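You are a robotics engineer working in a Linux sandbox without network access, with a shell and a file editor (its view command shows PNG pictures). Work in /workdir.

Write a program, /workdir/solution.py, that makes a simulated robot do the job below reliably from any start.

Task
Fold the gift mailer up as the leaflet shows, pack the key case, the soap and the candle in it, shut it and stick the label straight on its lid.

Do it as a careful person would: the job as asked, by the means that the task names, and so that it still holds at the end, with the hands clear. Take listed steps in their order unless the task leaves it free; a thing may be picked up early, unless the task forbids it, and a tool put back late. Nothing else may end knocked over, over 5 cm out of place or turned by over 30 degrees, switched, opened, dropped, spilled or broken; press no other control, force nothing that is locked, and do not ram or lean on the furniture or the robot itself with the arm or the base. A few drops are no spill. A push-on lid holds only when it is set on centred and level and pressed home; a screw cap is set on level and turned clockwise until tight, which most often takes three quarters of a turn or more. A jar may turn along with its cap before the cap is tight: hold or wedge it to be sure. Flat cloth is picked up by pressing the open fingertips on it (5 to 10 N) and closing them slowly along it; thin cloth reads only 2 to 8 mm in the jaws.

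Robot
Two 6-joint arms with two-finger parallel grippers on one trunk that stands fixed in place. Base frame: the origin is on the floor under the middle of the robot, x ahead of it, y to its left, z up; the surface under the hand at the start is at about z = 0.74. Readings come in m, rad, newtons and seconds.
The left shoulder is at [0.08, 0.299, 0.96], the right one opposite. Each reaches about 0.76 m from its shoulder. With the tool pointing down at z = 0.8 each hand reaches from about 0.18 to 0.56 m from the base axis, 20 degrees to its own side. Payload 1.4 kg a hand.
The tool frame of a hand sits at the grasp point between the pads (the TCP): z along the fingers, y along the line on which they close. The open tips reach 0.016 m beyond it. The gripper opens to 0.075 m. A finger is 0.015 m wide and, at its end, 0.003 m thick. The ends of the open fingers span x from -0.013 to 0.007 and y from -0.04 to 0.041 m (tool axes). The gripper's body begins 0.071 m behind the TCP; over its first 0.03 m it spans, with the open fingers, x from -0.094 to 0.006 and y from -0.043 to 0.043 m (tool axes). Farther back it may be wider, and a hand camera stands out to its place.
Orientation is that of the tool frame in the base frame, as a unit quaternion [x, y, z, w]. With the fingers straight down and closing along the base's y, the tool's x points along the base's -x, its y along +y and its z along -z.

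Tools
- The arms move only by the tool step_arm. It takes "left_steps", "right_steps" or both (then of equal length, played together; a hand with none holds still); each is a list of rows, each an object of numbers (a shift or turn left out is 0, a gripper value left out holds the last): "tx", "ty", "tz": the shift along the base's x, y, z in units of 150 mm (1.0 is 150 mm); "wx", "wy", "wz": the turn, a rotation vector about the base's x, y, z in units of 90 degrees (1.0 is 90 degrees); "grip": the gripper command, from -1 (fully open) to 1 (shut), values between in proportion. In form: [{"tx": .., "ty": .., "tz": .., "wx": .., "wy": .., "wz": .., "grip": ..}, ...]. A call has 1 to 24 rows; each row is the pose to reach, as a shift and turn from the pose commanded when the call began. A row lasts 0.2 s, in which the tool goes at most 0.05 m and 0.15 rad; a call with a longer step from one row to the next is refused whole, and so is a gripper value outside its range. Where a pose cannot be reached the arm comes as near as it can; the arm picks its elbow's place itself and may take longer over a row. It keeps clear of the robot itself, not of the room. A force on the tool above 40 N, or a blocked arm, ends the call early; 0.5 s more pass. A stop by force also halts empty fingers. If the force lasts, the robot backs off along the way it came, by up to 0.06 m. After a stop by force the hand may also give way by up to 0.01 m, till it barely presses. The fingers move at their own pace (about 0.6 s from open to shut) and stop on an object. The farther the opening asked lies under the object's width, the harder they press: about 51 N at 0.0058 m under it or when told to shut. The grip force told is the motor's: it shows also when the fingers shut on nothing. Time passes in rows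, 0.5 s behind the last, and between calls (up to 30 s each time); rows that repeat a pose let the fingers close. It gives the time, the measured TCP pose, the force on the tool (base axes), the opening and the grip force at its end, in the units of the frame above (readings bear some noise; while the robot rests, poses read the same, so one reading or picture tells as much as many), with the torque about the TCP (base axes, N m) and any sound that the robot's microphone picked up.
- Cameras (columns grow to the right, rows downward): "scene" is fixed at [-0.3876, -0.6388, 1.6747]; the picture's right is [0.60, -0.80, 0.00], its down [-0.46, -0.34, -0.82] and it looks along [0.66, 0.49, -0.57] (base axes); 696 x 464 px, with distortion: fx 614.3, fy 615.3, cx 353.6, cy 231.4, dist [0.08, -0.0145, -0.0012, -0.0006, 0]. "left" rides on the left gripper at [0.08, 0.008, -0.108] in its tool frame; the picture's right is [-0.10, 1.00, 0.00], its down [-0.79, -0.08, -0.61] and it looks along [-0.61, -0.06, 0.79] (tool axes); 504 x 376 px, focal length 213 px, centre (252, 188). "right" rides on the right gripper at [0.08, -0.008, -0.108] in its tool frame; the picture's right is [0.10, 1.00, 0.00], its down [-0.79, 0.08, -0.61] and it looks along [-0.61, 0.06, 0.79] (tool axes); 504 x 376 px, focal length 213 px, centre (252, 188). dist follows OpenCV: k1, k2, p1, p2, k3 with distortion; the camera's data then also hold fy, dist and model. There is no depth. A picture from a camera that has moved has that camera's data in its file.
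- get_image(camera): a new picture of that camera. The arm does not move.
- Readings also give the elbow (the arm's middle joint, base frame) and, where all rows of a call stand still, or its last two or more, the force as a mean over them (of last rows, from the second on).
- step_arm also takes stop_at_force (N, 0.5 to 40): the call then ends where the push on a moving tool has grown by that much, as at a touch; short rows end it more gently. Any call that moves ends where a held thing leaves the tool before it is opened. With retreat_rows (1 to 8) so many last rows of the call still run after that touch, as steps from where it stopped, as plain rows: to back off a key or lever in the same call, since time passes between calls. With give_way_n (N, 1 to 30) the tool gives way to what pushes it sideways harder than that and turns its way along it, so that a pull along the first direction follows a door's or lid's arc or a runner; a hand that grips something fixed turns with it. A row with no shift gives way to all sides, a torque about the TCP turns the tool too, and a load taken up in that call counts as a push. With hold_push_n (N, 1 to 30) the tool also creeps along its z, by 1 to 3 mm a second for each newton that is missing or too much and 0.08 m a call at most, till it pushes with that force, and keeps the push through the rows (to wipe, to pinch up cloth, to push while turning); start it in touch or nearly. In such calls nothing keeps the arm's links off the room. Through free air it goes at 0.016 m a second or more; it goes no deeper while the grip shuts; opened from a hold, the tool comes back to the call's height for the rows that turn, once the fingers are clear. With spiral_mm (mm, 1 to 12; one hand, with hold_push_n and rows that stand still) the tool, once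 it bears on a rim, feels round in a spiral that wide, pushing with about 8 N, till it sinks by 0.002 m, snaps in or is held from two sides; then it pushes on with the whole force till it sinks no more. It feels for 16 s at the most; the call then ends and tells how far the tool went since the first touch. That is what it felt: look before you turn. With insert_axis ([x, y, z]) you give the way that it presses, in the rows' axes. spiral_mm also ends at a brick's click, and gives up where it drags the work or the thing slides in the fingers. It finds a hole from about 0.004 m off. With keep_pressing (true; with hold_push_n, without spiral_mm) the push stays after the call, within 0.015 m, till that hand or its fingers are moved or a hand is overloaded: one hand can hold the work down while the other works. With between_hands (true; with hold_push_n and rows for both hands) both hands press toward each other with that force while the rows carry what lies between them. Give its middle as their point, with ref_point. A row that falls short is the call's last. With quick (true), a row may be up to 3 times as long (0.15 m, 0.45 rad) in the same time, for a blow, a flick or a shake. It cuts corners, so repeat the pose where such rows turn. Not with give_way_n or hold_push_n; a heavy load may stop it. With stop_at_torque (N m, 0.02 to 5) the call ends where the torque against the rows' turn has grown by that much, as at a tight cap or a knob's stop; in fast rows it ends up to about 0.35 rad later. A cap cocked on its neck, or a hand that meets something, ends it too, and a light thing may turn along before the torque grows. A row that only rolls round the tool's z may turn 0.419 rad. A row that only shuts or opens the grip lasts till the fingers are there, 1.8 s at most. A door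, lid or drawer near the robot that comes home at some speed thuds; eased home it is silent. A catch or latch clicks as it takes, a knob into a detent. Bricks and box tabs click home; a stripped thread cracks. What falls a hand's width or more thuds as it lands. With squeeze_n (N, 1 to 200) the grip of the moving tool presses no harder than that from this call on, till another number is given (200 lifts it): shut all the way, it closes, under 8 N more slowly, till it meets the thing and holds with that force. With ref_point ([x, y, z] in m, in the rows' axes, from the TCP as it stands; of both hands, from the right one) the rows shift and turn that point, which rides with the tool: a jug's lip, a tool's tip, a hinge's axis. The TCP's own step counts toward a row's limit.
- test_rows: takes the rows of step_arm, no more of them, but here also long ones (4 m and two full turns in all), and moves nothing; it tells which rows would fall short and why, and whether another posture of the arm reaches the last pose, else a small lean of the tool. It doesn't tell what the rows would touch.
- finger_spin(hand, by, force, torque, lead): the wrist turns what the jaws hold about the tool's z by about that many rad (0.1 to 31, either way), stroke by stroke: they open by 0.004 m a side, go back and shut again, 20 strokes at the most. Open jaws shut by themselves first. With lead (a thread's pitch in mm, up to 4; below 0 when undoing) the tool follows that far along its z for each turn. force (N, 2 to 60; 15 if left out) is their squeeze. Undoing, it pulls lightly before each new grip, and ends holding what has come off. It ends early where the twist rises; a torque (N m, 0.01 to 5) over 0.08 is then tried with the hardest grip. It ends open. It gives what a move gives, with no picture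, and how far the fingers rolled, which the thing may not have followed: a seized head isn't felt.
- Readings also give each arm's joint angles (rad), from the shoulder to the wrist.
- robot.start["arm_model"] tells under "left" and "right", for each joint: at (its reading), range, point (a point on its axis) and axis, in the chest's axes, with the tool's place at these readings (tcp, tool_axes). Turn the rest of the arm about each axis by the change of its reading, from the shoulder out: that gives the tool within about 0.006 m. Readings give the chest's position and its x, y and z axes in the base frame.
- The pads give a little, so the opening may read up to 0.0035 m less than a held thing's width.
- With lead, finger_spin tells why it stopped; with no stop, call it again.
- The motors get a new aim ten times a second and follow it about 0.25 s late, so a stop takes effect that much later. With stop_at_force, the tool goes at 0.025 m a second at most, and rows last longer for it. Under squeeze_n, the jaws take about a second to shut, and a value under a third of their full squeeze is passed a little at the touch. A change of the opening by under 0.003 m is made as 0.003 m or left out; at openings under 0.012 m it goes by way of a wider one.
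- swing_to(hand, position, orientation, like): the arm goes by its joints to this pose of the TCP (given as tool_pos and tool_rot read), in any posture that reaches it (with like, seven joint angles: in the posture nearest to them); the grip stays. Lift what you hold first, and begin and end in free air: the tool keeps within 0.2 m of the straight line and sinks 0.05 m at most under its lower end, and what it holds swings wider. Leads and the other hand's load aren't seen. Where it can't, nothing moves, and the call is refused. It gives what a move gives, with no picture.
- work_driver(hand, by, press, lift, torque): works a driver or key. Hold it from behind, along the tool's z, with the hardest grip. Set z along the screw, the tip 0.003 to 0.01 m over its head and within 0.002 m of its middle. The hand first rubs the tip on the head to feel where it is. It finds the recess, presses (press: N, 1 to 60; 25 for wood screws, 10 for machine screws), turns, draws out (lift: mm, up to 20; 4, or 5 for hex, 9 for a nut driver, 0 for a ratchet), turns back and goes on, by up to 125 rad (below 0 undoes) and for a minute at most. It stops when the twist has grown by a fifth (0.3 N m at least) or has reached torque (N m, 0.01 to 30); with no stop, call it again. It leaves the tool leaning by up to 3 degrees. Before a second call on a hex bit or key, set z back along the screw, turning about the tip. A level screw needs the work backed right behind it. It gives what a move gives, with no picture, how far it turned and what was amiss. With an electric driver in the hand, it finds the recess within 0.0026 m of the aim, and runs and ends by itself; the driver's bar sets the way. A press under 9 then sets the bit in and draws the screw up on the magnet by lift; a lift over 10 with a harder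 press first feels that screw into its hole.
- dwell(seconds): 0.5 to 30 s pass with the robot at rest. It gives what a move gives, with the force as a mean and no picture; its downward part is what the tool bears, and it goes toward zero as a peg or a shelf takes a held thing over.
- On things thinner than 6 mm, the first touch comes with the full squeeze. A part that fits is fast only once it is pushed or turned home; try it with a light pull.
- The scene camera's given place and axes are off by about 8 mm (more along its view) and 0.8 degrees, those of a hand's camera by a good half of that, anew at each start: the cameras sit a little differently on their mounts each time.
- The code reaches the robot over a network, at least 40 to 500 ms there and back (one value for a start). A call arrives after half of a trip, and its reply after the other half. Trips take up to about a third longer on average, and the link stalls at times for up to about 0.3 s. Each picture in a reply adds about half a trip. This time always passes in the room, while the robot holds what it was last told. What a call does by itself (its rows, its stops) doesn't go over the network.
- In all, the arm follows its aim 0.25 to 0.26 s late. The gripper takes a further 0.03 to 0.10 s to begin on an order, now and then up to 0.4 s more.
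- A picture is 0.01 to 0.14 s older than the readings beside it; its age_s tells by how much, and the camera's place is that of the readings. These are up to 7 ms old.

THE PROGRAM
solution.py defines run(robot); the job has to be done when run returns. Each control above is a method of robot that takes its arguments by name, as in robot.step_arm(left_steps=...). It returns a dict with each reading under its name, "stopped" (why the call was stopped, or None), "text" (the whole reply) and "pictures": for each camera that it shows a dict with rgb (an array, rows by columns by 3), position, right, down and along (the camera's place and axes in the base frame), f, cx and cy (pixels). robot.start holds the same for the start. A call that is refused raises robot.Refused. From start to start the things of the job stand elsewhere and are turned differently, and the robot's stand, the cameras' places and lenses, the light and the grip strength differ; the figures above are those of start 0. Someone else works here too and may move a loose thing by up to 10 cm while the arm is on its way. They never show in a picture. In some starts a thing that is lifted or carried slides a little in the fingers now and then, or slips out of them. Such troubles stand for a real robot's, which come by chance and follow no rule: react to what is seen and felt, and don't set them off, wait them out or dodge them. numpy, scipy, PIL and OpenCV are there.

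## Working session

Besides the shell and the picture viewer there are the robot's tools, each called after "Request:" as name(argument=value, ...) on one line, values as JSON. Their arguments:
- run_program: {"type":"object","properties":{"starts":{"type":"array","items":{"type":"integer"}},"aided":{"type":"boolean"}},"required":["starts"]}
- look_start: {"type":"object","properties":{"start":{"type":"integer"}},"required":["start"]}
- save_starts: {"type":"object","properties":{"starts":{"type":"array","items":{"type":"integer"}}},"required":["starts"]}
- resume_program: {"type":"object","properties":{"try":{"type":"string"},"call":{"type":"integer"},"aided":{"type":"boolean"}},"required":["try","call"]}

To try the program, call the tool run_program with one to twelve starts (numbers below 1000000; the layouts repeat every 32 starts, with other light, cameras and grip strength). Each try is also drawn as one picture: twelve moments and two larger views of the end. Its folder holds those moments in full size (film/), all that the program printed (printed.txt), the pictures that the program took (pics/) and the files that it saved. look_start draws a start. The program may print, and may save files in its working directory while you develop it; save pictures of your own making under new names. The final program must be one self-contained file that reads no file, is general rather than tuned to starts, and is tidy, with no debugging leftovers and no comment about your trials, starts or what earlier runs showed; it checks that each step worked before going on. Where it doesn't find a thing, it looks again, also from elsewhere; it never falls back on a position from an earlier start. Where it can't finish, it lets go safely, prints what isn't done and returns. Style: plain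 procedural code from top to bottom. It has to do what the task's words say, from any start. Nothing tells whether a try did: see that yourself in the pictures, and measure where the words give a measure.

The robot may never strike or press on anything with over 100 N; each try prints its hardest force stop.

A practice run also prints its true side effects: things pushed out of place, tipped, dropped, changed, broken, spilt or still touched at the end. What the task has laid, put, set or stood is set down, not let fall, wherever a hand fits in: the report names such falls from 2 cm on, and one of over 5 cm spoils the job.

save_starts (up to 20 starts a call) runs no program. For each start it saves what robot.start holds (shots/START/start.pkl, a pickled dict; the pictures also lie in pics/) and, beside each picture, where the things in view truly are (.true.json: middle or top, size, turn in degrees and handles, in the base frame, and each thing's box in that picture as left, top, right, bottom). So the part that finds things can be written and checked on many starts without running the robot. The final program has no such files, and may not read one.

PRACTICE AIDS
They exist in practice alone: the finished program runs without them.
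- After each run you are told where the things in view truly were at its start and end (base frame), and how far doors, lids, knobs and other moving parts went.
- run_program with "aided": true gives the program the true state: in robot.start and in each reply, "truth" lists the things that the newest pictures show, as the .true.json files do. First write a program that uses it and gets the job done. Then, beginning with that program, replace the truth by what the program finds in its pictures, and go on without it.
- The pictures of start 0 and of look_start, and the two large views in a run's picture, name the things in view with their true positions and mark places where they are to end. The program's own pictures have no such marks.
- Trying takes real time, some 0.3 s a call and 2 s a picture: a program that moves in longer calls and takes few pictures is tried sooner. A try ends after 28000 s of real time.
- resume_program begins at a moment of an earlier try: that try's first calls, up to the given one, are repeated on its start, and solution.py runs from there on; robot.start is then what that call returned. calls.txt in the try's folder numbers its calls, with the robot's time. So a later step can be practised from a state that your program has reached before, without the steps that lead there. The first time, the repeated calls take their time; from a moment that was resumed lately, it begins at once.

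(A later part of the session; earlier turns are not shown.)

Request:
run_program(starts=[102,113,114,115,122,123,124,126,127,101,107,109], aided=true)

```text
start 102: the program ran to its end; ended at 792 s after 489 calls; force stops 0; side effects: none; picture: runs/065_start102/film.png
truly, at the start (base frame, m): gift mailer middle [0.352, 0.099, 0.741], turned -125.0 degrees; key case middle [0.255, 0.297, 0.748], turned 90.0 degrees; gift mailer inside top [0.355, 0.097, 0.743], turned -125.0 degrees; soap middle [0.598, 0.379, 0.748], turned -8.0 degrees; candle middle [0.323, 0.426, 0.749], turned -84.0 degrees; label middle [0.284, -0.25, 0.815], turned -116.0 degrees; label feeder middle [0.318, -0.266, 0.777], turned -116.0 degrees; gift mailer left front ear middle [0.344, 0.236, 0.741], turned to -0.0 degrees (shut 90.0, open 0.0); gift mailer left inner wall middle [0.464, 0.262, 0.741], turned to -0.0 degrees (shut 90.0, open 0.0); gift mailer left wall top middle [0.443, 0.231, 0.741], turned to -0.0 degrees (shut 90.0, open 0.0); gift mailer left outer wall middle [0.422, 0.2, 0.741], turned to -0.0 degrees (shut 90.0, open 0.0); gift mailer front wall middle [0.282, 0.148, 0.741], turned to 0.0 degrees (shut 90.0, open 0.0); cream table lamp middle [0.41, -0.7, 0.777], turned -90.0 degrees; gift mailer left back ear middle [0.483, 0.14, 0.741], turned to 0.0 degrees (shut 90.0, open 0.0); gift mailer right lid wing middle [0.434, -0.082, 0.741], turned to 0.0 degrees (shut 90.0, open 0.0); gift mailer right inner wall middle [0.24, -0.064, 0.741], turned to -0.0 degrees (shut 90.0, open 0.0)
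truly, at the end (base frame, m): label middle [0.453, 0.098, 0.811], turned -64.0 degrees; label feeder middle [0.318, -0.266, 0.777], turned -116.0 degrees; gift mailer left wall top middle [0.404, 0.194, 0.811], turned to 89.6 degrees (shut 90.0, open 0.0); cream table lamp middle [0.41, -0.7, 0.777], turned -90.0 degrees; gift mailer left outer wall middle [0.403, 0.197, 0.776], turned to 89.6 degrees (shut 90.0, open 0.0); gift mailer left inner wall middle [0.406, 0.19, 0.777], turned to 89.9 degrees (shut 90.0, open 0.0); gift mailer lid middle [0.442, 0.118, 0.808], turned to 91.5 degrees (shut 90.0, open 0.0)
truly, parts that move: gift mailer left front ear turns from 90 (shut) to 0 (open) degrees: -0 at the start, -0 to 172 on the way, 89.4 at the end; gift mailer left inner wall turns from 90 (shut) to 0 (open) degrees: -0 at the start, -1.8 to 111.8 on the way, 89.9 at the end; gift mailer left wall top turns from 90 (shut) to 0 (open) degrees: -0 at the start, -1.6 to 93.2 on the way, 89.6 at the end; gift mailer left outer wall turns from 90 (shut) to 0 (open) degrees: -0 at the start, -1.3 to 91.7 on the way, 89.6 at the end; gift mailer front wall turns from 90 (shut) to 0 (open) degrees: 0 at the start, -7.6 to 89.6 on the way, 89.3 at the end; gift mailer left back ear turns from 90 (shut) to 0 (open) degrees: 0 at the start, -61.5 to 172 on the way, 89.5 at the end; gift mailer right lid wing turns from 90 (shut) to 0 (open) degrees: 0 at the start, 0 to 172 on the way, 103.1 at the end; gift mailer right inner wall turns from 90 (shut) to 0 (open) degrees: -0 at the start, -0 to 112 on the way, 87.9 at the end
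The mailer is folded, packed, shut and labelled.

start 113: the program ran to its end; ended at 930 s after 516 calls; force stops 0; side effects: none; picture: runs/065_start113/film.png
truly, at the start (base frame, m): gift mailer middle [0.468, 0.063, 0.741], turned -139.0 degrees; key case middle [0.522, 0.274, 0.748], turned 30.0 degrees; gift mailer inside top [0.47, 0.06, 0.743], turned -139.0 degrees; soap middle [0.443, 0.378, 0.748], turned 22.0 degrees; candle middle [0.413, 0.267, 0.749], turned 1.0 degrees; label middle [0.446, -0.336, 0.815], turned -95.0 degrees; label feeder middle [0.484, -0.339, 0.777], turned -95.0 degrees; gift mailer front wall middle [0.412, 0.128, 0.741], turned to 0.0 degrees (shut 90.0, open 0.0); gift mailer left front ear middle [0.494, 0.197, 0.741], turned to -0.0 degrees (shut 90.0, open 0.0); gift mailer right front ear middle [0.331, 0.056, 0.741], turned to -0.0 degrees (shut 90.0, open 0.0); gift mailer left outer wall middle [0.561, 0.143, 0.741], turned to -0.0 degrees (shut 90.0, open 0.0); gift mailer right outer wall middle [0.375, -0.018, 0.741], turned to -0.0 degrees (shut 90.0, open 0.0); gift mailer left wall top middle [0.589, 0.168, 0.741], turned to -0.0 degrees (shut 90.0, open 0.0); gift mailer right wall top middle [0.346, -0.042, 0.741], turned to -0.0 degrees (shut 90.0, open 0.0); gift mailer right inner wall middle [0.318, -0.067, 0.741], turned to -0.0 degrees (shut 90.0, open 0.0); gift mailer right lid wing middle [0.501, -0.132, 0.741], turned to 0.0 degrees (shut 90.0, open 0.0)
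truly, at the end (base frame, m): label middle [0.439, 0.031, 0.81], turned -58.0 degrees; label feeder middle [0.483, -0.339, 0.777], turned -95.0 degrees; gift mailer left wall top middle [0.384, 0.119, 0.811], turned to 88.1 degrees (shut 90.0, open 0.0); gift mailer left outer wall middle [0.382, 0.122, 0.776], turned to 89.6 degrees (shut 90.0, open 0.0); gift mailer left inner wall middle [0.386, 0.116, 0.777], turned to 91.3 degrees (shut 90.0, open 0.0)
truly, parts that move: gift mailer front wall turns from 90 (shut) to 0 (open) degrees: 0 at the start, -7.4 to 90.6 on the way, 89.3 at the end; gift mailer left front ear turns from 90 (shut) to 0 (open) degrees: -0 at the start, -0 to 172 on the way, 89.4 at the end; gift mailer right front ear turns from 90 (shut) to 0 (open) degrees: -0 at the start, -0 to 172 on the way, 89.5 at the end; gift mailer left outer wall turns from 90 (shut) to 0 (open) degrees: -0 at the start, -2 to 91.9 on the way, 89.6 at the end; gift mailer right outer wall turns from 90 (shut) to 0 (open) degrees: -0 at the start, -1.4 to 90.5 on the way, 89.6 at the end; gift mailer left wall top turns from 90 (shut) to 0 (open) degrees: -0 at the start, -2.3 to 90.2 on the way, 88.1 at the end; gift mailer right wall top turns from 90 (shut) to 0 (open) degrees: -0 at the start, -0 to 98.9 on the way, 92.4 at the end; gift mailer right inner wall turns from 90 (shut) to 0 (open) degrees: -0 at the start, -0 to 109.9 on the way, 87 at the end
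The mailer is folded, packed, shut and labelled.

start 114: the program ran to its end; ended at 554 s after 376 calls; force stops 0; side effects: none; picture: runs/065_start114/film.png
truly, at the start (base frame, m): gift mailer middle [0.457, -0.085, 0.741], turned -44.0 degrees; key case middle [0.525, 0.188, 0.748], turned -87.0 degrees; gift mailer inside top [0.46, -0.082, 0.743], turned -44.0 degrees; soap middle [0.395, 0.202, 0.748], turned -121.0 degrees; candle middle [0.408, 0.318, 0.749], turned 171.0 degrees; label middle [0.521, -0.437, 0.815], turned -88.0 degrees; gift mailer left front ear middle [0.321, -0.07, 0.741], turned to -0.0 degrees (shut 90.0, open 0.0); gift mailer left inner wall middle [0.315, 0.053, 0.741], turned to -0.0 degrees (shut 90.0, open 0.0); gift mailer front wall middle [0.397, -0.146, 0.741], turned to 0.0 degrees (shut 90.0, open 0.0); gift mailer left wall top middle [0.342, 0.027, 0.741], turned to -0.0 degrees (shut 90.0, open 0.0); gift mailer left back ear middle [0.439, 0.051, 0.741], turned to 0.0 degrees (shut 90.0, open 0.0); gift mailer left lid wing middle [0.502, 0.108, 0.741], turned to 0.0 degrees (shut 90.0, open 0.0); gift mailer left outer wall middle [0.369, 0.001, 0.741], turned to -0.0 degrees (shut 90.0, open 0.0); gift mailer right front ear middle [0.475, -0.221, 0.741], turned to -0.0 degrees (shut 90.0, open 0.0); gift mailer back wall middle [0.517, -0.024, 0.741], turned to -0.0 degrees (shut 90.0, open 0.0); gift mailer right outer wall middle [0.545, -0.171, 0.741], turned to -0.0 degrees (shut 90.0, open 0.0)
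truly, at the end (base frame, m): gift mailer middle [0.476, -0.01, 0.741], turned -90.0 degrees; key case middle [0.496, 0.513, 0.748], turned 26.0 degrees; gift mailer inside top [0.48, -0.01, 0.743], turned -90.0 degrees; soap middle [0.349, 0.568, 0.748], turned -138.0 degrees; candle middle [0.397, 0.458, 0.749], turned -170.0 degrees; label middle [0.521, -0.437, 0.815], turned -88.0 degrees; label feeder middle [0.558, -0.435, 0.777], turned -88.0 degrees; gift mailer right inner wall middle [0.476, -0.208, 0.742], turned to 0.1 degrees (shut 90.0, open 0.0); gift mailer right front ear middle [0.403, -0.118, 0.767], turned to -0.0 degrees (shut 90.0, open 0.0)
truly, parts that move: gift mailer left front ear turns from 90 (shut) to 0 (open) degrees: -0 at the start, -0 to 171.2 on the way, 90.7 at the end; gift mailer left inner wall turns from 90 (shut) to 0 (open) degrees: -0 at the start, -2.7 to 121.2 on the way, 70.8 at the end; gift mailer front wall turns from 90 (shut) to 0 (open) degrees: 0 at the start, -8.8 to 85.9 on the way, 49.4 at the end; gift mailer left wall top turns from 90 (shut) to 0 (open) degrees: -0 at the start, -2.5 to 80.2 on the way, 26.7 at the end; gift mailer left back ear turns from 90 (shut) to 0 (open) degrees: 0 at the start, -39.2 to 172 on the way, 89.5 at the end; gift mailer left lid wing turns from 90 (shut) to 0 (open) degrees: 0 at the start, -1.6 to 4.1 on the way, 1.1 at the end; gift mailer left outer wall turns from 90 (shut) to 0 (open) degrees: -0 at the start, -2.1 to 92.3 on the way, 42.1 at the end; gift mailer right front ear turns from 90 (shut) to 0 (open) degrees: -0 at the start, -0 to -0 on the way, -0 at the end
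OPEN [-2 2 1|-1 -0 -0] fr=80/85 ba=81/93 lfe=93/90 rbe=-12
OPEN [0 -0 0|0 0 -0] fr=85 ba=82/93 lfe=90 rbe=-12
OPEN [-1 2 2|-1 -0 -0] fr=79/85 ba=81/93 lfe=91 rbe=-13
Stopped because the left wall springs open.  Not done: folding the mailer, packing the gifts, shutting the lid, sticking the label on.
[('fold_box', 1354), ('fold_side', 1307)] 370

start 115: the program ran to its end; ended at 1124 s after 553 calls; force stops 0; side effects: none; picture: runs/065_start115/film.png
truly, at the start (base frame, m): gift mailer middle [0.361, 0.072, 0.741], turned -133.0 degrees; key case middle [0.305, 0.404, 0.748], turned 79.0 degrees; gift mailer inside top [0.364, 0.069, 0.743], turned -133.0 degrees; soap middle [0.299, 0.292, 0.748], turned -121.0 degrees; candle middle [0.564, 0.305, 0.749], turned -82.0 degrees; label middle [0.45, -0.269, 0.815], turned -59.0 degrees; gift mailer right outer wall middle [0.277, -0.018, 0.741], turned to -0.0 degrees (shut 90.0, open 0.0); gift mailer right wall top middle [0.251, -0.046, 0.741], turned to -0.0 degrees (shut 90.0, open 0.0); gift mailer right front ear middle [0.226, 0.051, 0.741], turned to -0.0 degrees (shut 90.0, open 0.0); gift mailer right inner wall middle [0.226, -0.073, 0.741], turned to -0.0 degrees (shut 90.0, open 0.0); gift mailer right back ear middle [0.35, -0.064, 0.741], turned to 0.0 degrees (shut 90.0, open 0.0); gift mailer left front ear middle [0.373, 0.208, 0.741], turned to -0.0 degrees (shut 90.0, open 0.0); gift mailer front wall middle [0.299, 0.13, 0.741], turned to 0.0 degrees (shut 90.0, open 0.0); gift mailer back wall middle [0.424, 0.013, 0.741], turned to -0.0 degrees (shut 90.0, open 0.0); gift mailer right lid wing middle [0.416, -0.119, 0.741], turned to 0.0 degrees (shut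 90.0, open 0.0); gift mailer left outer wall middle [0.445, 0.162, 0.741], turned to -0.0 degrees (shut 90.0, open 0.0)
truly, at the end (base frame, m): label middle [0.449, 0.111, 0.811], turned -66.0 degrees; gift mailer left wall top middle [0.406, 0.207, 0.81], turned to 90.5 degrees (shut 90.0, open 0.0); gift mailer left outer wall middle [0.404, 0.211, 0.776], turned to 89.6 degrees (shut 90.0, open 0.0); gift mailer left inner wall middle [0.407, 0.204, 0.777], turned to 88.9 degrees (shut 90.0, open 0.0); label feeder middle [0.483, -0.249, 0.777], turned -59.0 degrees; cream table lamp middle [0.46, -0.75, 0.777], turned -90.0 degrees; gift mailer lid middle [0.441, 0.13, 0.808], turned to 91.5 degrees (shut 90.0, open 0.0); gift mailer front wall middle [0.393, 0.109, 0.776], turned to 89.3 degrees (shut 90.0, open 0.0); gift mailer tuck flap middle [0.396, 0.11, 0.775], turned to 88.1 degrees (shut 90.0, open 0.0)
truly, parts that move: gift mailer right outer wall turns from 90 (shut) to 0 (open) degrees: -0 at the start, -1.3 to 90.6 on the way, 89.6 at the end; gift mailer right wall top turns from 90 (shut) to 0 (open) degrees: -0 at the start, -0 to 99 on the way, 91 at the end; gift mailer right front ear turns from 90 (shut) to 0 (open) degrees: -0 at the start, -0 to 171.9 on the way, 89.4 at the end; gift mailer right inner wall turns from 90 (shut) to 0 (open) degrees: -0 at the start, -0 to 111.6 on the way, 88.4 at the end; gift mailer right back ear turns from 90 (shut) to 0 (open) degrees: 0 at the start, -35.7 to 172 on the way, 89.6 at the end; gift mailer left front ear turns from 90 (shut) to 0 (open) degrees: -0 at the start, -0 to 172 on the way, 89.5 at the end; gift mailer front wall turns from 90 (shut) to 0 (open) degrees: 0 at the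 start, -7.8 to 89.6 on the way, 89.3 at the end; gift mailer back wall turns from 90 (shut) to 0 (open) degrees: -0 at the start, -0 to 97.5 on the way, 91.1 at the end
OPEN [1 3 2|-1 -0 -1] fr=80/85 lfe=90 ba=86/95 rbe=-18/-35
The mailer is folded, packed, shut and labelled.

start 122: the program ran to its end; ended at 803 s after 422 calls; force stops 0; side effects: none; picture: runs/065_start122/film.png
truly, at the start (base frame, m): gift mailer middle [0.459, -0.051, 0.741], turned -14.0 degrees; key case middle [0.605, 0.233, 0.748], turned 132.0 degrees; gift mailer inside top [0.46, -0.047, 0.743], turned -14.0 degrees; soap middle [0.583, 0.386, 0.748], turned 147.0 degrees; candle middle [0.451, 0.36, 0.749], turned 86.0 degrees; label middle [0.463, -0.405, 0.815], turned -86.0 degrees; gift mailer left lid wing middle [0.4, 0.138, 0.741], turned to 0.0 degrees (shut 90.0, open 0.0); gift mailer left back ear middle [0.375, 0.057, 0.741], turned to 0.0 degrees (shut 90.0, open 0.0); gift mailer left inner wall middle [0.267, -0.004, 0.741], turned to -0.0 degrees (shut 90.0, open 0.0); gift mailer left wall top middle [0.303, -0.013, 0.741], turned to -0.0 degrees (shut 90.0, open 0.0); label feeder middle [0.501, -0.402, 0.777], turned -86.0 degrees; gift mailer left outer wall middle [0.34, -0.022, 0.741], turned to -0.0 degrees (shut 90.0, open 0.0); gift mailer lid middle [0.5, 0.115, 0.741], turned to -0.0 degrees (shut 90.0, open 0.0); gift mailer back wall middle [0.48, 0.033, 0.741], turned to -0.0 degrees (shut 90.0, open 0.0); gift mailer tuck flap middle [0.519, 0.193, 0.741], turned to -0.0 degrees (shut 90.0, open 0.0); gift mailer left front ear middle [0.335, -0.108, 0.741], turned to -0.0 degrees (shut 90.0, open 0.0)
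truly, at the end (base frame, m): gift mailer middle [0.467, -0.027, 0.741], turned -94.0 degrees; gift mailer inside top [0.471, -0.027, 0.743], turned -94.0 degrees; soap middle [0.508, 0.505, 0.748], turned -155.0 degrees; candle middle [0.359, 0.45, 0.749], turned 109.0 degrees; label middle [0.463, -0.405, 0.815], turned -86.0 degrees; label feeder middle [0.501, -0.402, 0.777], turned -86.0 degrees; gift mailer right inner wall middle [0.454, -0.224, 0.742], turned to 0.0 degrees (shut 90.0, open 0.0); gift mailer right front ear middle [0.388, -0.13, 0.768], turned to 0.0 degrees (shut 90.0, open 0.0); gift mailer right wall top middle [0.457, -0.187, 0.742], turned to 0.0 degrees (shut 90.0, open 0.0)
truly, parts that move: gift mailer left lid wing turns from 90 (shut) to 0 (open) degrees: 0 at the start, -5.3 to 2.1 on the way, 1.1 at the end; gift mailer left back ear turns from 90 (shut) to 0 (open) degrees: 0 at the start, -35.8 to 163.4 on the way, 89.9 at the end; gift mailer left inner wall turns from 90 (shut) to 0 (open) degrees: -0 at the start, -2.4 to 113.4 on the way, 68.1 at the end; gift mailer left wall top turns from 90 (shut) to 0 (open) degrees: -0 at the start, -2.2 to 80.2 on the way, 45 at the end; gift mailer left outer wall turns from 90 (shut) to 0 (open) degrees: -0 at the start, -1.3 to 91.4 on the way, 50.6 at the end; gift mailer lid turns from 90 (shut) to 0 (open) degrees: -0 at the start, -7.9 to 27.3 on the way, -0.4 at the end; gift mailer back wall turns from 90 (shut) to 0 (open) degrees: -0 at the start, -0 to 150.3 on the way, 81.3 at the end; gift mailer tuck flap turns from 90 (shut) to 0 (open) degrees: -0 at the start, -0.1 to 0.9 on the way, 0.5 at the end
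OPEN [4 6 1|-1 -0 0] lfe=90 ba=81/92 rbe=-13 fr=81/87
OPEN [7 6 1|-1 0 0] lfe=89 ba=81/92 rbe=-13 fr=84/87
OPEN [8 6 1|-1 0 0] lfe=89 ba=81/92 rbe=-14 fr=83/87
Stopped because the left wall springs open.  Not done: folding the mailer, packing the gifts, shutting the lid, sticking the label on.
[('fold_box', 1354), ('fold_side', 1307)] 417

start 123: the program ran to its end; ended at 546 s after 394 calls; force stops 0; side effects: none; picture: runs/065_start123/film.png
truly, at the start (base frame, m): gift mailer middle [0.415, -0.041, 0.741], turned -108.0 degrees; key case middle [0.534, 0.4, 0.748], turned -76.0 degrees; gift mailer inside top [0.418, -0.043, 0.743], turned -108.0 degrees; soap middle [0.575, 0.245, 0.748], turned 46.0 degrees; candle middle [0.348, 0.188, 0.749], turned -71.0 degrees; label middle [0.54, -0.373, 0.815], turned -94.0 degrees; gift mailer right front ear middle [0.302, -0.119, 0.741], turned to -0.0 degrees (shut 90.0, open 0.0); gift mailer left front ear middle [0.366, 0.087, 0.741], turned to -0.0 degrees (shut 90.0, open 0.0); gift mailer front wall middle [0.333, -0.016, 0.741], turned to 0.0 degrees (shut 90.0, open 0.0); gift mailer right outer wall middle [0.378, -0.159, 0.741], turned to -0.0 degrees (shut 90.0, open 0.0); gift mailer right wall top middle [0.366, -0.195, 0.741], turned to -0.0 degrees (shut 90.0, open 0.0); gift mailer right inner wall middle [0.355, -0.23, 0.741], turned to -0.0 degrees (shut 90.0, open 0.0); gift mailer left wall top middle [0.463, 0.112, 0.741], turned to -0.0 degrees (shut 90.0, open 0.0); gift mailer left outer wall middle [0.452, 0.076, 0.741], turned to -0.0 degrees (shut 90.0, open 0.0); gift mailer left inner wall middle [0.474, 0.147, 0.741], turned to -0.0 degrees (shut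 90.0, open 0.0); gift mailer right back ear middle [0.463, -0.169, 0.741], turned to 0.0 degrees (shut 90.0, open 0.0)
truly, at the end (base frame, m): gift mailer middle [0.477, -0.012, 0.741], turned -91.0 degrees; key case middle [0.489, 0.456, 0.748], turned 20.0 degrees; gift mailer inside top [0.481, -0.012, 0.743], turned -91.0 degrees; soap middle [0.343, 0.457, 0.748], turned 29.0 degrees; candle middle [0.392, 0.567, 0.749], turned -8.0 degrees; label middle [0.54, -0.373, 0.815], turned -94.0 degrees; label feeder middle [0.577, -0.376, 0.777], turned -94.0 degrees; gift mailer right inner wall middle [0.472, -0.21, 0.742], turned to -0.0 degrees (shut 90.0, open 0.0); gift mailer right front ear middle [0.401, -0.118, 0.767], turned to 0.0 degrees (shut 90.0, open 0.0); gift mailer right wall top middle [0.473, -0.173, 0.742], turned to 0.0 degrees (shut 90.0, open 0.0)
truly, parts that move: gift mailer right front ear turns from 90 (shut) to 0 (open) degrees: -0 at the start, -0 to -0 on the way, 0 at the end; gift mailer left front ear turns from 90 (shut) to 0 (open) degrees: -0 at the start, -0 to 172 on the way, 90.8 at the end; gift mailer front wall turns from 90 (shut) to 0 (open) degrees: 0 at the start, -10.7 to 85.7 on the way, 49.3 at the end; gift mailer right outer wall turns from 90 (shut) to 0 (open) degrees: -0 at the start, -1.3 to 1.6 on the way, 0.3 at the end; gift mailer right wall top turns from 90 (shut) to 0 (open) degrees: -0 at the start, -0 to 0.1 on the way, 0 at the end; gift mailer right inner wall turns from 90 (shut) to 0 (open) degrees: -0 at the start, -0 to -0 on the way, -0 at the end; gift mailer left wall top turns from 90 (shut) to 0 (open) degrees: -0 at the start, -2.3 to 85.7 on the way, 46.7 at the end; gift mailer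 left outer wall turns from 90 (shut) to 0 (open) degrees: -0 at the start, -1.4 to 92.3 on the way, 51.1 at the end
OPEN [-4 2 1|-1 -0 0] rbe=-14 fr=81/84 ba=82/95 lfe=90
OPEN [-4 3 0|-0 0 -0] rbe=-14 fr=81 ba=81/95 lfe=90
OPEN [-4 0 1|-0 0 -0] rbe=-14 fr=83 ba=82/95 lfe=91
Stopped because the left wall springs open.  Not done: folding the mailer, packing the gifts, shutting the lid, sticking the label on.
[('fold_box', 1354), ('fold_side', 1307)] 389

start 124: the program ran to its end; ended at 759 s after 441 calls; force stops 0; side effects: none; picture: runs/065_start124/film.png
truly, at the start (base frame, m): gift mailer middle [0.437, 0.139, 0.741], turned -144.0 degrees; key case middle [0.339, 0.356, 0.748], turned 76.0 degrees; gift mailer inside top [0.439, 0.136, 0.743], turned -144.0 degrees; soap middle [0.502, 0.332, 0.748], turned 15.0 degrees; candle middle [0.568, 0.454, 0.749], turned 62.0 degrees; label middle [0.414, -0.324, 0.815], turned -129.0 degrees; gift mailer right inner wall middle [0.276, 0.023, 0.741], turned to -0.0 degrees (shut 90.0, open 0.0); gift mailer right wall top middle [0.306, 0.045, 0.741], turned to -0.0 degrees (shut 90.0, open 0.0); gift mailer right outer wall middle [0.337, 0.067, 0.741], turned to -0.0 degrees (shut 90.0, open 0.0); gift mailer right back ear middle [0.399, 0.007, 0.741], turned to 0.0 degrees (shut 90.0, open 0.0); gift mailer right front ear middle [0.3, 0.144, 0.741], turned to -0.0 degrees (shut 90.0, open 0.0); gift mailer front wall middle [0.386, 0.208, 0.741], turned to 0.0 degrees (shut 90.0, open 0.0); gift mailer right lid wing middle [0.453, -0.059, 0.741], turned to 0.0 degrees (shut 90.0, open 0.0); gift mailer left front ear middle [0.474, 0.271, 0.741], turned to -0.0 degrees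 (shut 90.0, open 0.0); gift mailer back wall middle [0.487, 0.069, 0.741], turned to -0.0 degrees (shut 90.0, open 0.0); gift mailer lid middle [0.537, 0.001, 0.741], turned to -0.0 degrees (shut 90.0, open 0.0)
truly, at the end (base frame, m): label middle [0.45, 0.034, 0.81], turned -61.0 degrees; label feeder middle [0.444, -0.348, 0.777], turned -129.0 degrees; gift mailer left wall top middle [0.4, 0.126, 0.811], turned to 90.0 degrees (shut 90.0, open 0.0); gift mailer left inner wall middle [0.402, 0.123, 0.777], turned to 89.4 degrees (shut 90.0, open 0.0); cream table lamp middle [0.51, -0.75, 0.777], turned -90.0 degrees
truly, parts that move: gift mailer right inner wall turns from 90 (shut) to 0 (open) degrees: -0 at the start, -0 to 111.7 on the way, 87.1 at the end; gift mailer right wall top turns from 90 (shut) to 0 (open) degrees: -0 at the start, -0 to 98.9 on the way, 92.3 at the end; gift mailer right outer wall turns from 90 (shut) to 0 (open) degrees: -0 at the start, -1.4 to 90.4 on the way, 89.6 at the end; gift mailer right back ear turns from 90 (shut) to 0 (open) degrees: 0 at the start, -21.1 to 155.7 on the way, 89.5 at the end; gift mailer right front ear turns from 90 (shut) to 0 (open) degrees: -0 at the start, -0 to 171.8 on the way, 89.6 at the end; gift mailer front wall turns from 90 (shut) to 0 (open) degrees: 0 at the start, -6.2 to 89.7 on the way, 89.3 at the end; gift mailer right lid wing turns from 90 (shut) to 0 (open) degrees: 0 at the start, 0 to 172 on the way, 103.1 at the end; gift mailer left front ear turns from 90 (shut) to 0 (open) degrees: -0 at the start, -0 to 172 on the way, 89.5 at the end
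The mailer is folded, packed, shut and labelled.

start 126: the program ran to its end; ended at 842 s after 468 calls; force stops 0; side effects: none; picture: runs/065_start126/film.png
truly, at the start (base frame, m): gift mailer middle [0.316, 0.016, 0.741], turned -120.0 degrees; key case middle [0.247, 0.215, 0.748], turned 93.0 degrees; gift mailer inside top [0.319, 0.014, 0.743], turned -120.0 degrees; soap middle [0.549, 0.276, 0.748], turned 20.0 degrees; candle middle [0.533, 0.127, 0.749], turned 9.0 degrees; label middle [0.43, -0.409, 0.815], turned -87.0 degrees; gift mailer right outer wall middle [0.254, -0.09, 0.741], turned to -0.0 degrees (shut 90.0, open 0.0); gift mailer right wall top middle [0.235, -0.123, 0.741], turned to -0.0 degrees (shut 90.0, open 0.0); gift mailer right front ear middle [0.189, -0.034, 0.741], turned to -0.0 degrees (shut 90.0, open 0.0); gift mailer right back ear middle [0.335, -0.119, 0.741], turned to 0.0 degrees (shut 90.0, open 0.0); gift mailer right inner wall middle [0.216, -0.155, 0.741], turned to -0.0 degrees (shut 90.0, open 0.0); gift mailer front wall middle [0.242, 0.059, 0.741], turned to 0.0 degrees (shut 90.0, open 0.0); gift mailer back wall middle [0.39, -0.027, 0.741], turned to -0.0 degrees (shut 90.0, open 0.0); gift mailer right lid wing middle [0.411, -0.158, 0.741], turned to 0.0 degrees (shut 90.0, open 0.0); gift mailer lid middle [0.463, -0.07, 0.741], turned to -0.0 degrees (shut 90.0, open 0.0); gift mailer left front ear middle [0.297, 0.152, 0.741], turned to -0.0 degrees (shut 90.0, open 0.0)
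truly, at the end (base frame, m): label middle [0.443, 0.039, 0.81], turned -65.0 degrees; label feeder middle [0.468, -0.407, 0.777], turned -87.0 degrees
truly, parts that move: gift mailer right outer wall turns from 90 (shut) to 0 (open) degrees: -0 at the start, -1.5 to 90.5 on the way, 89.7 at the end; gift mailer right wall top turns from 90 (shut) to 0 (open) degrees: -0 at the start, -0 to 99 on the way, 81.1 at the end; gift mailer right front ear turns from 90 (shut) to 0 (open) degrees: -0 at the start, -0 to 172 on the way, 89.5 at the end; gift mailer right back ear turns from 90 (shut) to 0 (open) degrees: 0 at the start, -33.2 to 172 on the way, 89.5 at the end; gift mailer right inner wall turns from 90 (shut) to 0 (open) degrees: -0 at the start, -0 to 111.7 on the way, 98.3 at the end; gift mailer front wall turns from 90 (shut) to 0 (open) degrees: 0 at the start, -8.3 to 89.6 on the way, 89.3 at the end; gift mailer back wall turns from 90 (shut) to 0 (open) degrees: -0 at the start, -0.1 to 137.1 on the way, 91.1 at the end; gift mailer right lid wing turns from 90 (shut) to 0 (open) degrees: 0 at the start, 0 to 172 on the way, 103.1 at the end
The mailer is folded, packed, shut and labelled.

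start 127: the program ran to its end; ended at 740 s after 436 calls; force stops 0; side effects: gift box on the floor; gift keys on the floor; gift candle on the floor; gift soap on the floor; picture: runs/065_start127/film.png
truly, at the start (base frame, m): gift mailer middle [0.448, 0.068, 0.741], turned -78.0 degrees; key case middle [0.396, 0.369, 0.748], turned 56.0 degrees; gift mailer inside top [0.452, 0.069, 0.743], turned -78.0 degrees; soap middle [0.513, 0.421, 0.748], turned -156.0 degrees; candle middle [0.664, 0.354, 0.749], turned -163.0 degrees; label middle [0.539, -0.316, 0.815], turned -53.0 degrees; gift mailer right front ear middle [0.387, -0.055, 0.741], turned to -0.0 degrees (shut 90.0, open 0.0); gift mailer left front ear middle [0.343, 0.156, 0.741], turned to -0.0 degrees (shut 90.0, open 0.0); gift mailer front wall middle [0.364, 0.051, 0.741], turned to 0.0 degrees (shut 90.0, open 0.0); gift mailer left inner wall middle [0.408, 0.262, 0.741], turned to -0.0 degrees (shut 90.0, open 0.0); gift mailer left wall top middle [0.415, 0.225, 0.741], turned to -0.0 degrees (shut 90.0, open 0.0); gift mailer left outer wall middle [0.423, 0.188, 0.741], turned to -0.0 degrees (shut 90.0, open 0.0); gift mailer right outer wall middle [0.473, -0.053, 0.741], turned to -0.0 degrees (shut 90.0, open 0.0); gift mailer right wall top middle [0.481, -0.09, 0.741], turned to -0.0 degrees (shut 90.0, open 0.0); gift mailer left back ear middle [0.509, 0.19, 0.741], turned to 0.0 degrees (shut 90.0, open 0.0); gift mailer right inner wall middle [0.488, -0.126, 0.741], turned to -0.0 degrees (shut 90.0, open 0.0)
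truly, at the end (base frame, m): gift mailer middle [0.461, 0.122, 0.001], turned -75.0 degrees; key case middle [0.278, 0.091, 0.025], turned -166.0 degrees; soap middle [0.309, 0.092, 0.018], turned 102.0 degrees; candle middle [0.353, 0.103, 0.009], turned 73.0 degrees; label middle [0.539, -0.316, 0.815], turned -53.0 degrees; label feeder middle [0.569, -0.294, 0.777], turned -53.0 degrees
truly, parts that move: gift mailer right front ear turns from 90 (shut) to 0 (open) degrees: -0 at the start, -0 to 172 on the way, 89.8 at the end; gift mailer left front ear turns from 90 (shut) to 0 (open) degrees: -0 at the start, -0 to 172 on the way, 89.5 at the end; gift mailer front wall turns from 90 (shut) to 0 (open) degrees: 0 at the start, -7.7 to 91.1 on the way, 90.5 at the end; gift mailer left inner wall turns from 90 (shut) to 0 (open) degrees: -0 at the start, -2.2 to 113.5 on the way, 92.7 at the end; gift mailer left wall top turns from 90 (shut) to 0 (open) degrees: -0 at the start, -2.1 to 97.1 on the way, 87 at the end; gift mailer left outer wall turns from 90 (shut) to 0 (open) degrees: -0 at the start, -1.3 to 91 on the way, 89.6 at the end; gift mailer right outer wall turns from 90 (shut) to 0 (open) degrees: -0 at the start, -1.4 to 90.5 on the way, 89.6 at the end; gift mailer right wall top turns from 90 (shut) to 0 (open) degrees: -0 at the start, -0 to 99 on the way, 91.2 at the end
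Stopped because the mailer is not to be seen as it should be.  Not done: shutting the lid, sticking the label on.
[('shut_box', 1468), ('find_box', 738)] 434

start 101: the program ran to its end; ended at 799 s after 466 calls; force stops 0; side effects: none; picture: runs/065_start101/film.png
truly, at the start (base frame, m): gift mailer middle [0.414, -0.116, 0.741], turned -89.0 degrees; key case middle [0.344, 0.245, 0.748], turned 83.0 degrees; gift mailer inside top [0.418, -0.116, 0.743], turned -89.0 degrees; soap middle [0.564, 0.192, 0.748], turned -46.0 degrees; candle middle [0.441, 0.399, 0.749], turned 160.0 degrees; label middle [0.502, -0.415, 0.815], turned -96.0 degrees; gift mailer front wall middle [0.328, -0.117, 0.741], turned to 0.0 degrees (shut 90.0, open 0.0); gift mailer left inner wall middle [0.412, 0.082, 0.741], turned to -0.0 degrees (shut 90.0, open 0.0); gift mailer left wall top middle [0.412, 0.045, 0.741], turned to -0.0 degrees (shut 90.0, open 0.0); gift mailer left front ear middle [0.328, -0.009, 0.741], turned to -0.0 degrees (shut 90.0, open 0.0); gift mailer right front ear middle [0.331, -0.225, 0.741], turned to -0.0 degrees (shut 90.0, open 0.0); gift mailer left outer wall middle [0.412, 0.007, 0.741], turned to -0.0 degrees (shut 90.0, open 0.0); gift mailer right outer wall middle [0.415, -0.239, 0.741], turned to -0.0 degrees (shut 90.0, open 0.0); gift mailer right wall top middle [0.416, -0.277, 0.741], turned to -0.0 degrees (shut 90.0, open 0.0); gift mailer back wall middle [0.5, -0.115, 0.741], turned to -0.0 degrees (shut 90.0, open 0.0); gift mailer left back ear middle [0.497, -0.007, 0.741], turned to 0.0 degrees (shut 90.0, open 0.0)
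truly, at the end (base frame, m): label middle [0.442, 0.034, 0.81], turned -65.0 degrees; label feeder middle [0.54, -0.419, 0.777], turned -96.0 degrees; gift mailer left wall top middle [0.396, 0.13, 0.81], turned to 90.9 degrees (shut 90.0, open 0.0); gift mailer left outer wall middle [0.394, 0.133, 0.776], turned to 89.6 degrees (shut 90.0, open 0.0); gift mailer left inner wall middle [0.398, 0.127, 0.777], turned to 88.5 degrees (shut 90.0, open 0.0)
truly, parts that move: gift mailer front wall turns from 90 (shut) to 0 (open) degrees: 0 at the start, -9.3 to 89.6 on the way, 89.3 at the end; gift mailer left inner wall turns from 90 (shut) to 0 (open) degrees: -0 at the start, -2.5 to 102.2 on the way, 88.5 at the end; gift mailer left wall top turns from 90 (shut) to 0 (open) degrees: -0 at the start, -2.3 to 94.1 on the way, 90.9 at the end; gift mailer left front ear turns from 90 (shut) to 0 (open) degrees: -0 at the start, -0 to 172 on the way, 89.5 at the end; gift mailer right front ear turns from 90 (shut) to 0 (open) degrees: -0 at the start, -0 to 172 on the way, 89.4 at the end; gift mailer left outer wall turns from 90 (shut) to 0 (open) degrees: -0 at the start, -1.7 to 91.5 on the way, 89.6 at the end; gift mailer right outer wall turns from 90 (shut) to 0 (open) degrees: -0 at the start, -1.4 to 90.5 on the way, 89.6 at the end; gift mailer right wall top turns from 90 (shut) to 0 (open) degrees: -0 at the start, -0 to 98.9 on the way, 91.3 at the end
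The mailer is folded, packed, shut and labelled.

start 107: the program ran to its end; ended at 1017 s after 525 calls; force stops 0; side effects: none; picture: runs/065_start107/film.png
truly, at the start (base frame, m): gift mailer middle [0.464, 0.027, 0.741], turned -104.0 degrees; key case middle [0.62, 0.368, 0.748], turned 164.0 degrees; gift mailer inside top [0.468, 0.026, 0.743], turned -104.0 degrees; soap middle [0.405, 0.405, 0.748], turned 95.0 degrees; candle middle [0.484, 0.346, 0.749], turned -18.0 degrees; label middle [0.56, -0.335, 0.815], turned -123.0 degrees; gift mailer right front ear middle [0.357, -0.058, 0.741], turned to -0.0 degrees (shut 90.0, open 0.0); gift mailer front wall middle [0.381, 0.047, 0.741], turned to 0.0 degrees (shut 90.0, open 0.0); gift mailer right outer wall middle [0.435, -0.092, 0.741], turned to -0.0 degrees (shut 90.0, open 0.0); gift mailer right wall top middle [0.426, -0.129, 0.741], turned to -0.0 degrees (shut 90.0, open 0.0); gift mailer right inner wall middle [0.418, -0.165, 0.741], turned to -0.0 degrees (shut 90.0, open 0.0); gift mailer left front ear middle [0.407, 0.152, 0.741], turned to -0.0 degrees (shut 90.0, open 0.0); gift mailer right back ear middle [0.521, -0.097, 0.741], turned to 0.0 degrees (shut 90.0, open 0.0); gift mailer back wall middle [0.548, 0.007, 0.741], turned to -0.0 degrees (shut 90.0, open 0.0); gift mailer left outer wall middle [0.493, 0.147, 0.741], turned to -0.0 degrees (shut 90.0, open 0.0); gift mailer left wall top middle [0.502, 0.184, 0.741], turned to -0.0 degrees (shut 90.0, open 0.0)
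truly, at the end (base frame, m): label middle [0.439, 0.045, 0.81], turned -55.0 degrees; gift mailer left wall top middle [0.381, 0.132, 0.81], turned to 92.0 degrees (shut 90.0, open 0.0); gift mailer left outer wall middle [0.379, 0.135, 0.776], turned to 89.6 degrees (shut 90.0, open 0.0); gift mailer left inner wall middle [0.383, 0.129, 0.777], turned to 87.4 degrees (shut 90.0, open 0.0); label feeder middle [0.592, -0.355, 0.777], turned -123.0 degrees
truly, parts that move: gift mailer right front ear turns from 90 (shut) to 0 (open) degrees: -0 at the start, -0 to 172 on the way, 89.5 at the end; gift mailer front wall turns from 90 (shut) to 0 (open) degrees: 0 at the start, -8.7 to 90.2 on the way, 89.3 at the end; gift mailer right outer wall turns from 90 (shut) to 0 (open) degrees: -0 at the start, -1.3 to 90.5 on the way, 89.6 at the end; gift mailer right wall top turns from 90 (shut) to 0 (open) degrees: -0 at the start, -0.2 to 98.8 on the way, 92.5 at the end; gift mailer right inner wall turns from 90 (shut) to 0 (open) degrees: -0 at the start, -0 to 110.5 on the way, 86.9 at the end; gift mailer left front ear turns from 90 (shut) to 0 (open) degrees: -0 at the start, -0 to 172 on the way, 89.5 at the end; gift mailer right back ear turns from 90 (shut) to 0 (open) degrees: 0 at the start, -33.6 to 168.9 on the way, 89.5 at the end; gift mailer back wall turns from 90 (shut) to 0 (open) degrees: -0 at the start, -0 to 97.2 on the way, 91.1 at the end
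OPEN [-1 6 1|-1 0 -0] lfe=95/90 fr=81/85 ba=85/95 rbe=-18/-26
The mailer is folded, packed, shut and labelled.

start 109: the program ran to its end; ended at 872 s after 559 calls; force stops 0; side effects: none; picture: runs/065_start109/film.png
truly, at the start (base frame, m): gift mailer middle [0.387, 0.0, 0.741], turned -65.0 degrees; key case middle [0.411, 0.332, 0.748], turned 5.0 degrees; gift mailer inside top [0.391, 0.001, 0.743], turned -65.0 degrees; soap middle [0.641, 0.354, 0.748], turned -138.0 degrees; candle middle [0.594, 0.242, 0.749], turned 72.0 degrees; label middle [0.397, -0.33, 0.815], turned -115.0 degrees; gift mailer left inner wall middle [0.303, 0.179, 0.741], turned to -0.0 degrees (shut 90.0, open 0.0); gift mailer left wall top middle [0.318, 0.145, 0.741], turned to -0.0 degrees (shut 90.0, open 0.0); label feeder middle [0.432, -0.346, 0.777], turned -115.0 degrees; gift mailer left outer wall middle [0.335, 0.111, 0.741], turned to -0.0 degrees (shut 90.0, open 0.0); gift mailer left back ear middle [0.418, 0.133, 0.741], turned to 0.0 degrees (shut 90.0, open 0.0); gift mailer left front ear middle [0.265, 0.061, 0.741], turned to -0.0 degrees (shut 90.0, open 0.0); gift mailer left lid wing middle [0.497, 0.165, 0.741], turned to 0.0 degrees (shut 90.0, open 0.0); gift mailer back wall middle [0.465, 0.036, 0.741], turned to -0.0 degrees (shut 90.0, open 0.0); gift mailer front wall middle [0.31, -0.037, 0.741], turned to 0.0 degrees (shut 90.0, open 0.0); gift mailer lid middle [0.541, 0.072, 0.741], turned to -0.0 degrees (shut 90.0, open 0.0)
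truly, at the end (base frame, m): label middle [0.446, 0.032, 0.81], turned -65.0 degrees; label feeder middle [0.432, -0.346, 0.777], turned -115.0 degrees; gift mailer left wall top middle [0.398, 0.127, 0.81], turned to 91.2 degrees (shut 90.0, open 0.0); gift mailer left outer wall middle [0.396, 0.13, 0.776], turned to 89.6 degrees (shut 90.0, open 0.0); gift mailer left lid wing middle [0.406, 0.116, 0.784], turned to 102.3 degrees (shut 90.0, open 0.0)
truly, parts that move: gift mailer left inner wall turns from 90 (shut) to 0 (open) degrees: -0 at the start, -2.2 to 112.2 on the way, 88.2 at the end; gift mailer left wall top turns from 90 (shut) to 0 (open) degrees: -0 at the start, -2 to 94.3 on the way, 91.2 at the end; gift mailer left outer wall turns from 90 (shut) to 0 (open) degrees: -0 at the start, -1.4 to 91.9 on the way, 89.6 at the end; gift mailer left back ear turns from 90 (shut) to 0 (open) degrees: 0 at the start, -67 to 172 on the way, 89.5 at the end; gift mailer left front ear turns from 90 (shut) to 0 (open) degrees: -0 at the start, -0 to 172 on the way, 89.5 at the end; gift mailer left lid wing turns from 90 (shut) to 0 (open) degrees: 0 at the start, 0 to 172 on the way, 102.3 at the end; gift mailer back wall turns from 90 (shut) to 0 (open) degrees: -0 at the start, -0.1 to 138.2 on the way, 91.1 at the end; gift mailer front wall turns from 90 (shut) to 0 (open) degrees: 0 at the start, -9.2 to 89.6 on the way, 89.3 at the end
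OPEN [-8 1 1|-1 -0 -0] fr=79/84 ba=85/96 li=-1/-5 lfe=88 rbe=-18/-35
The mailer is folded, packed, shut and labelled.
```

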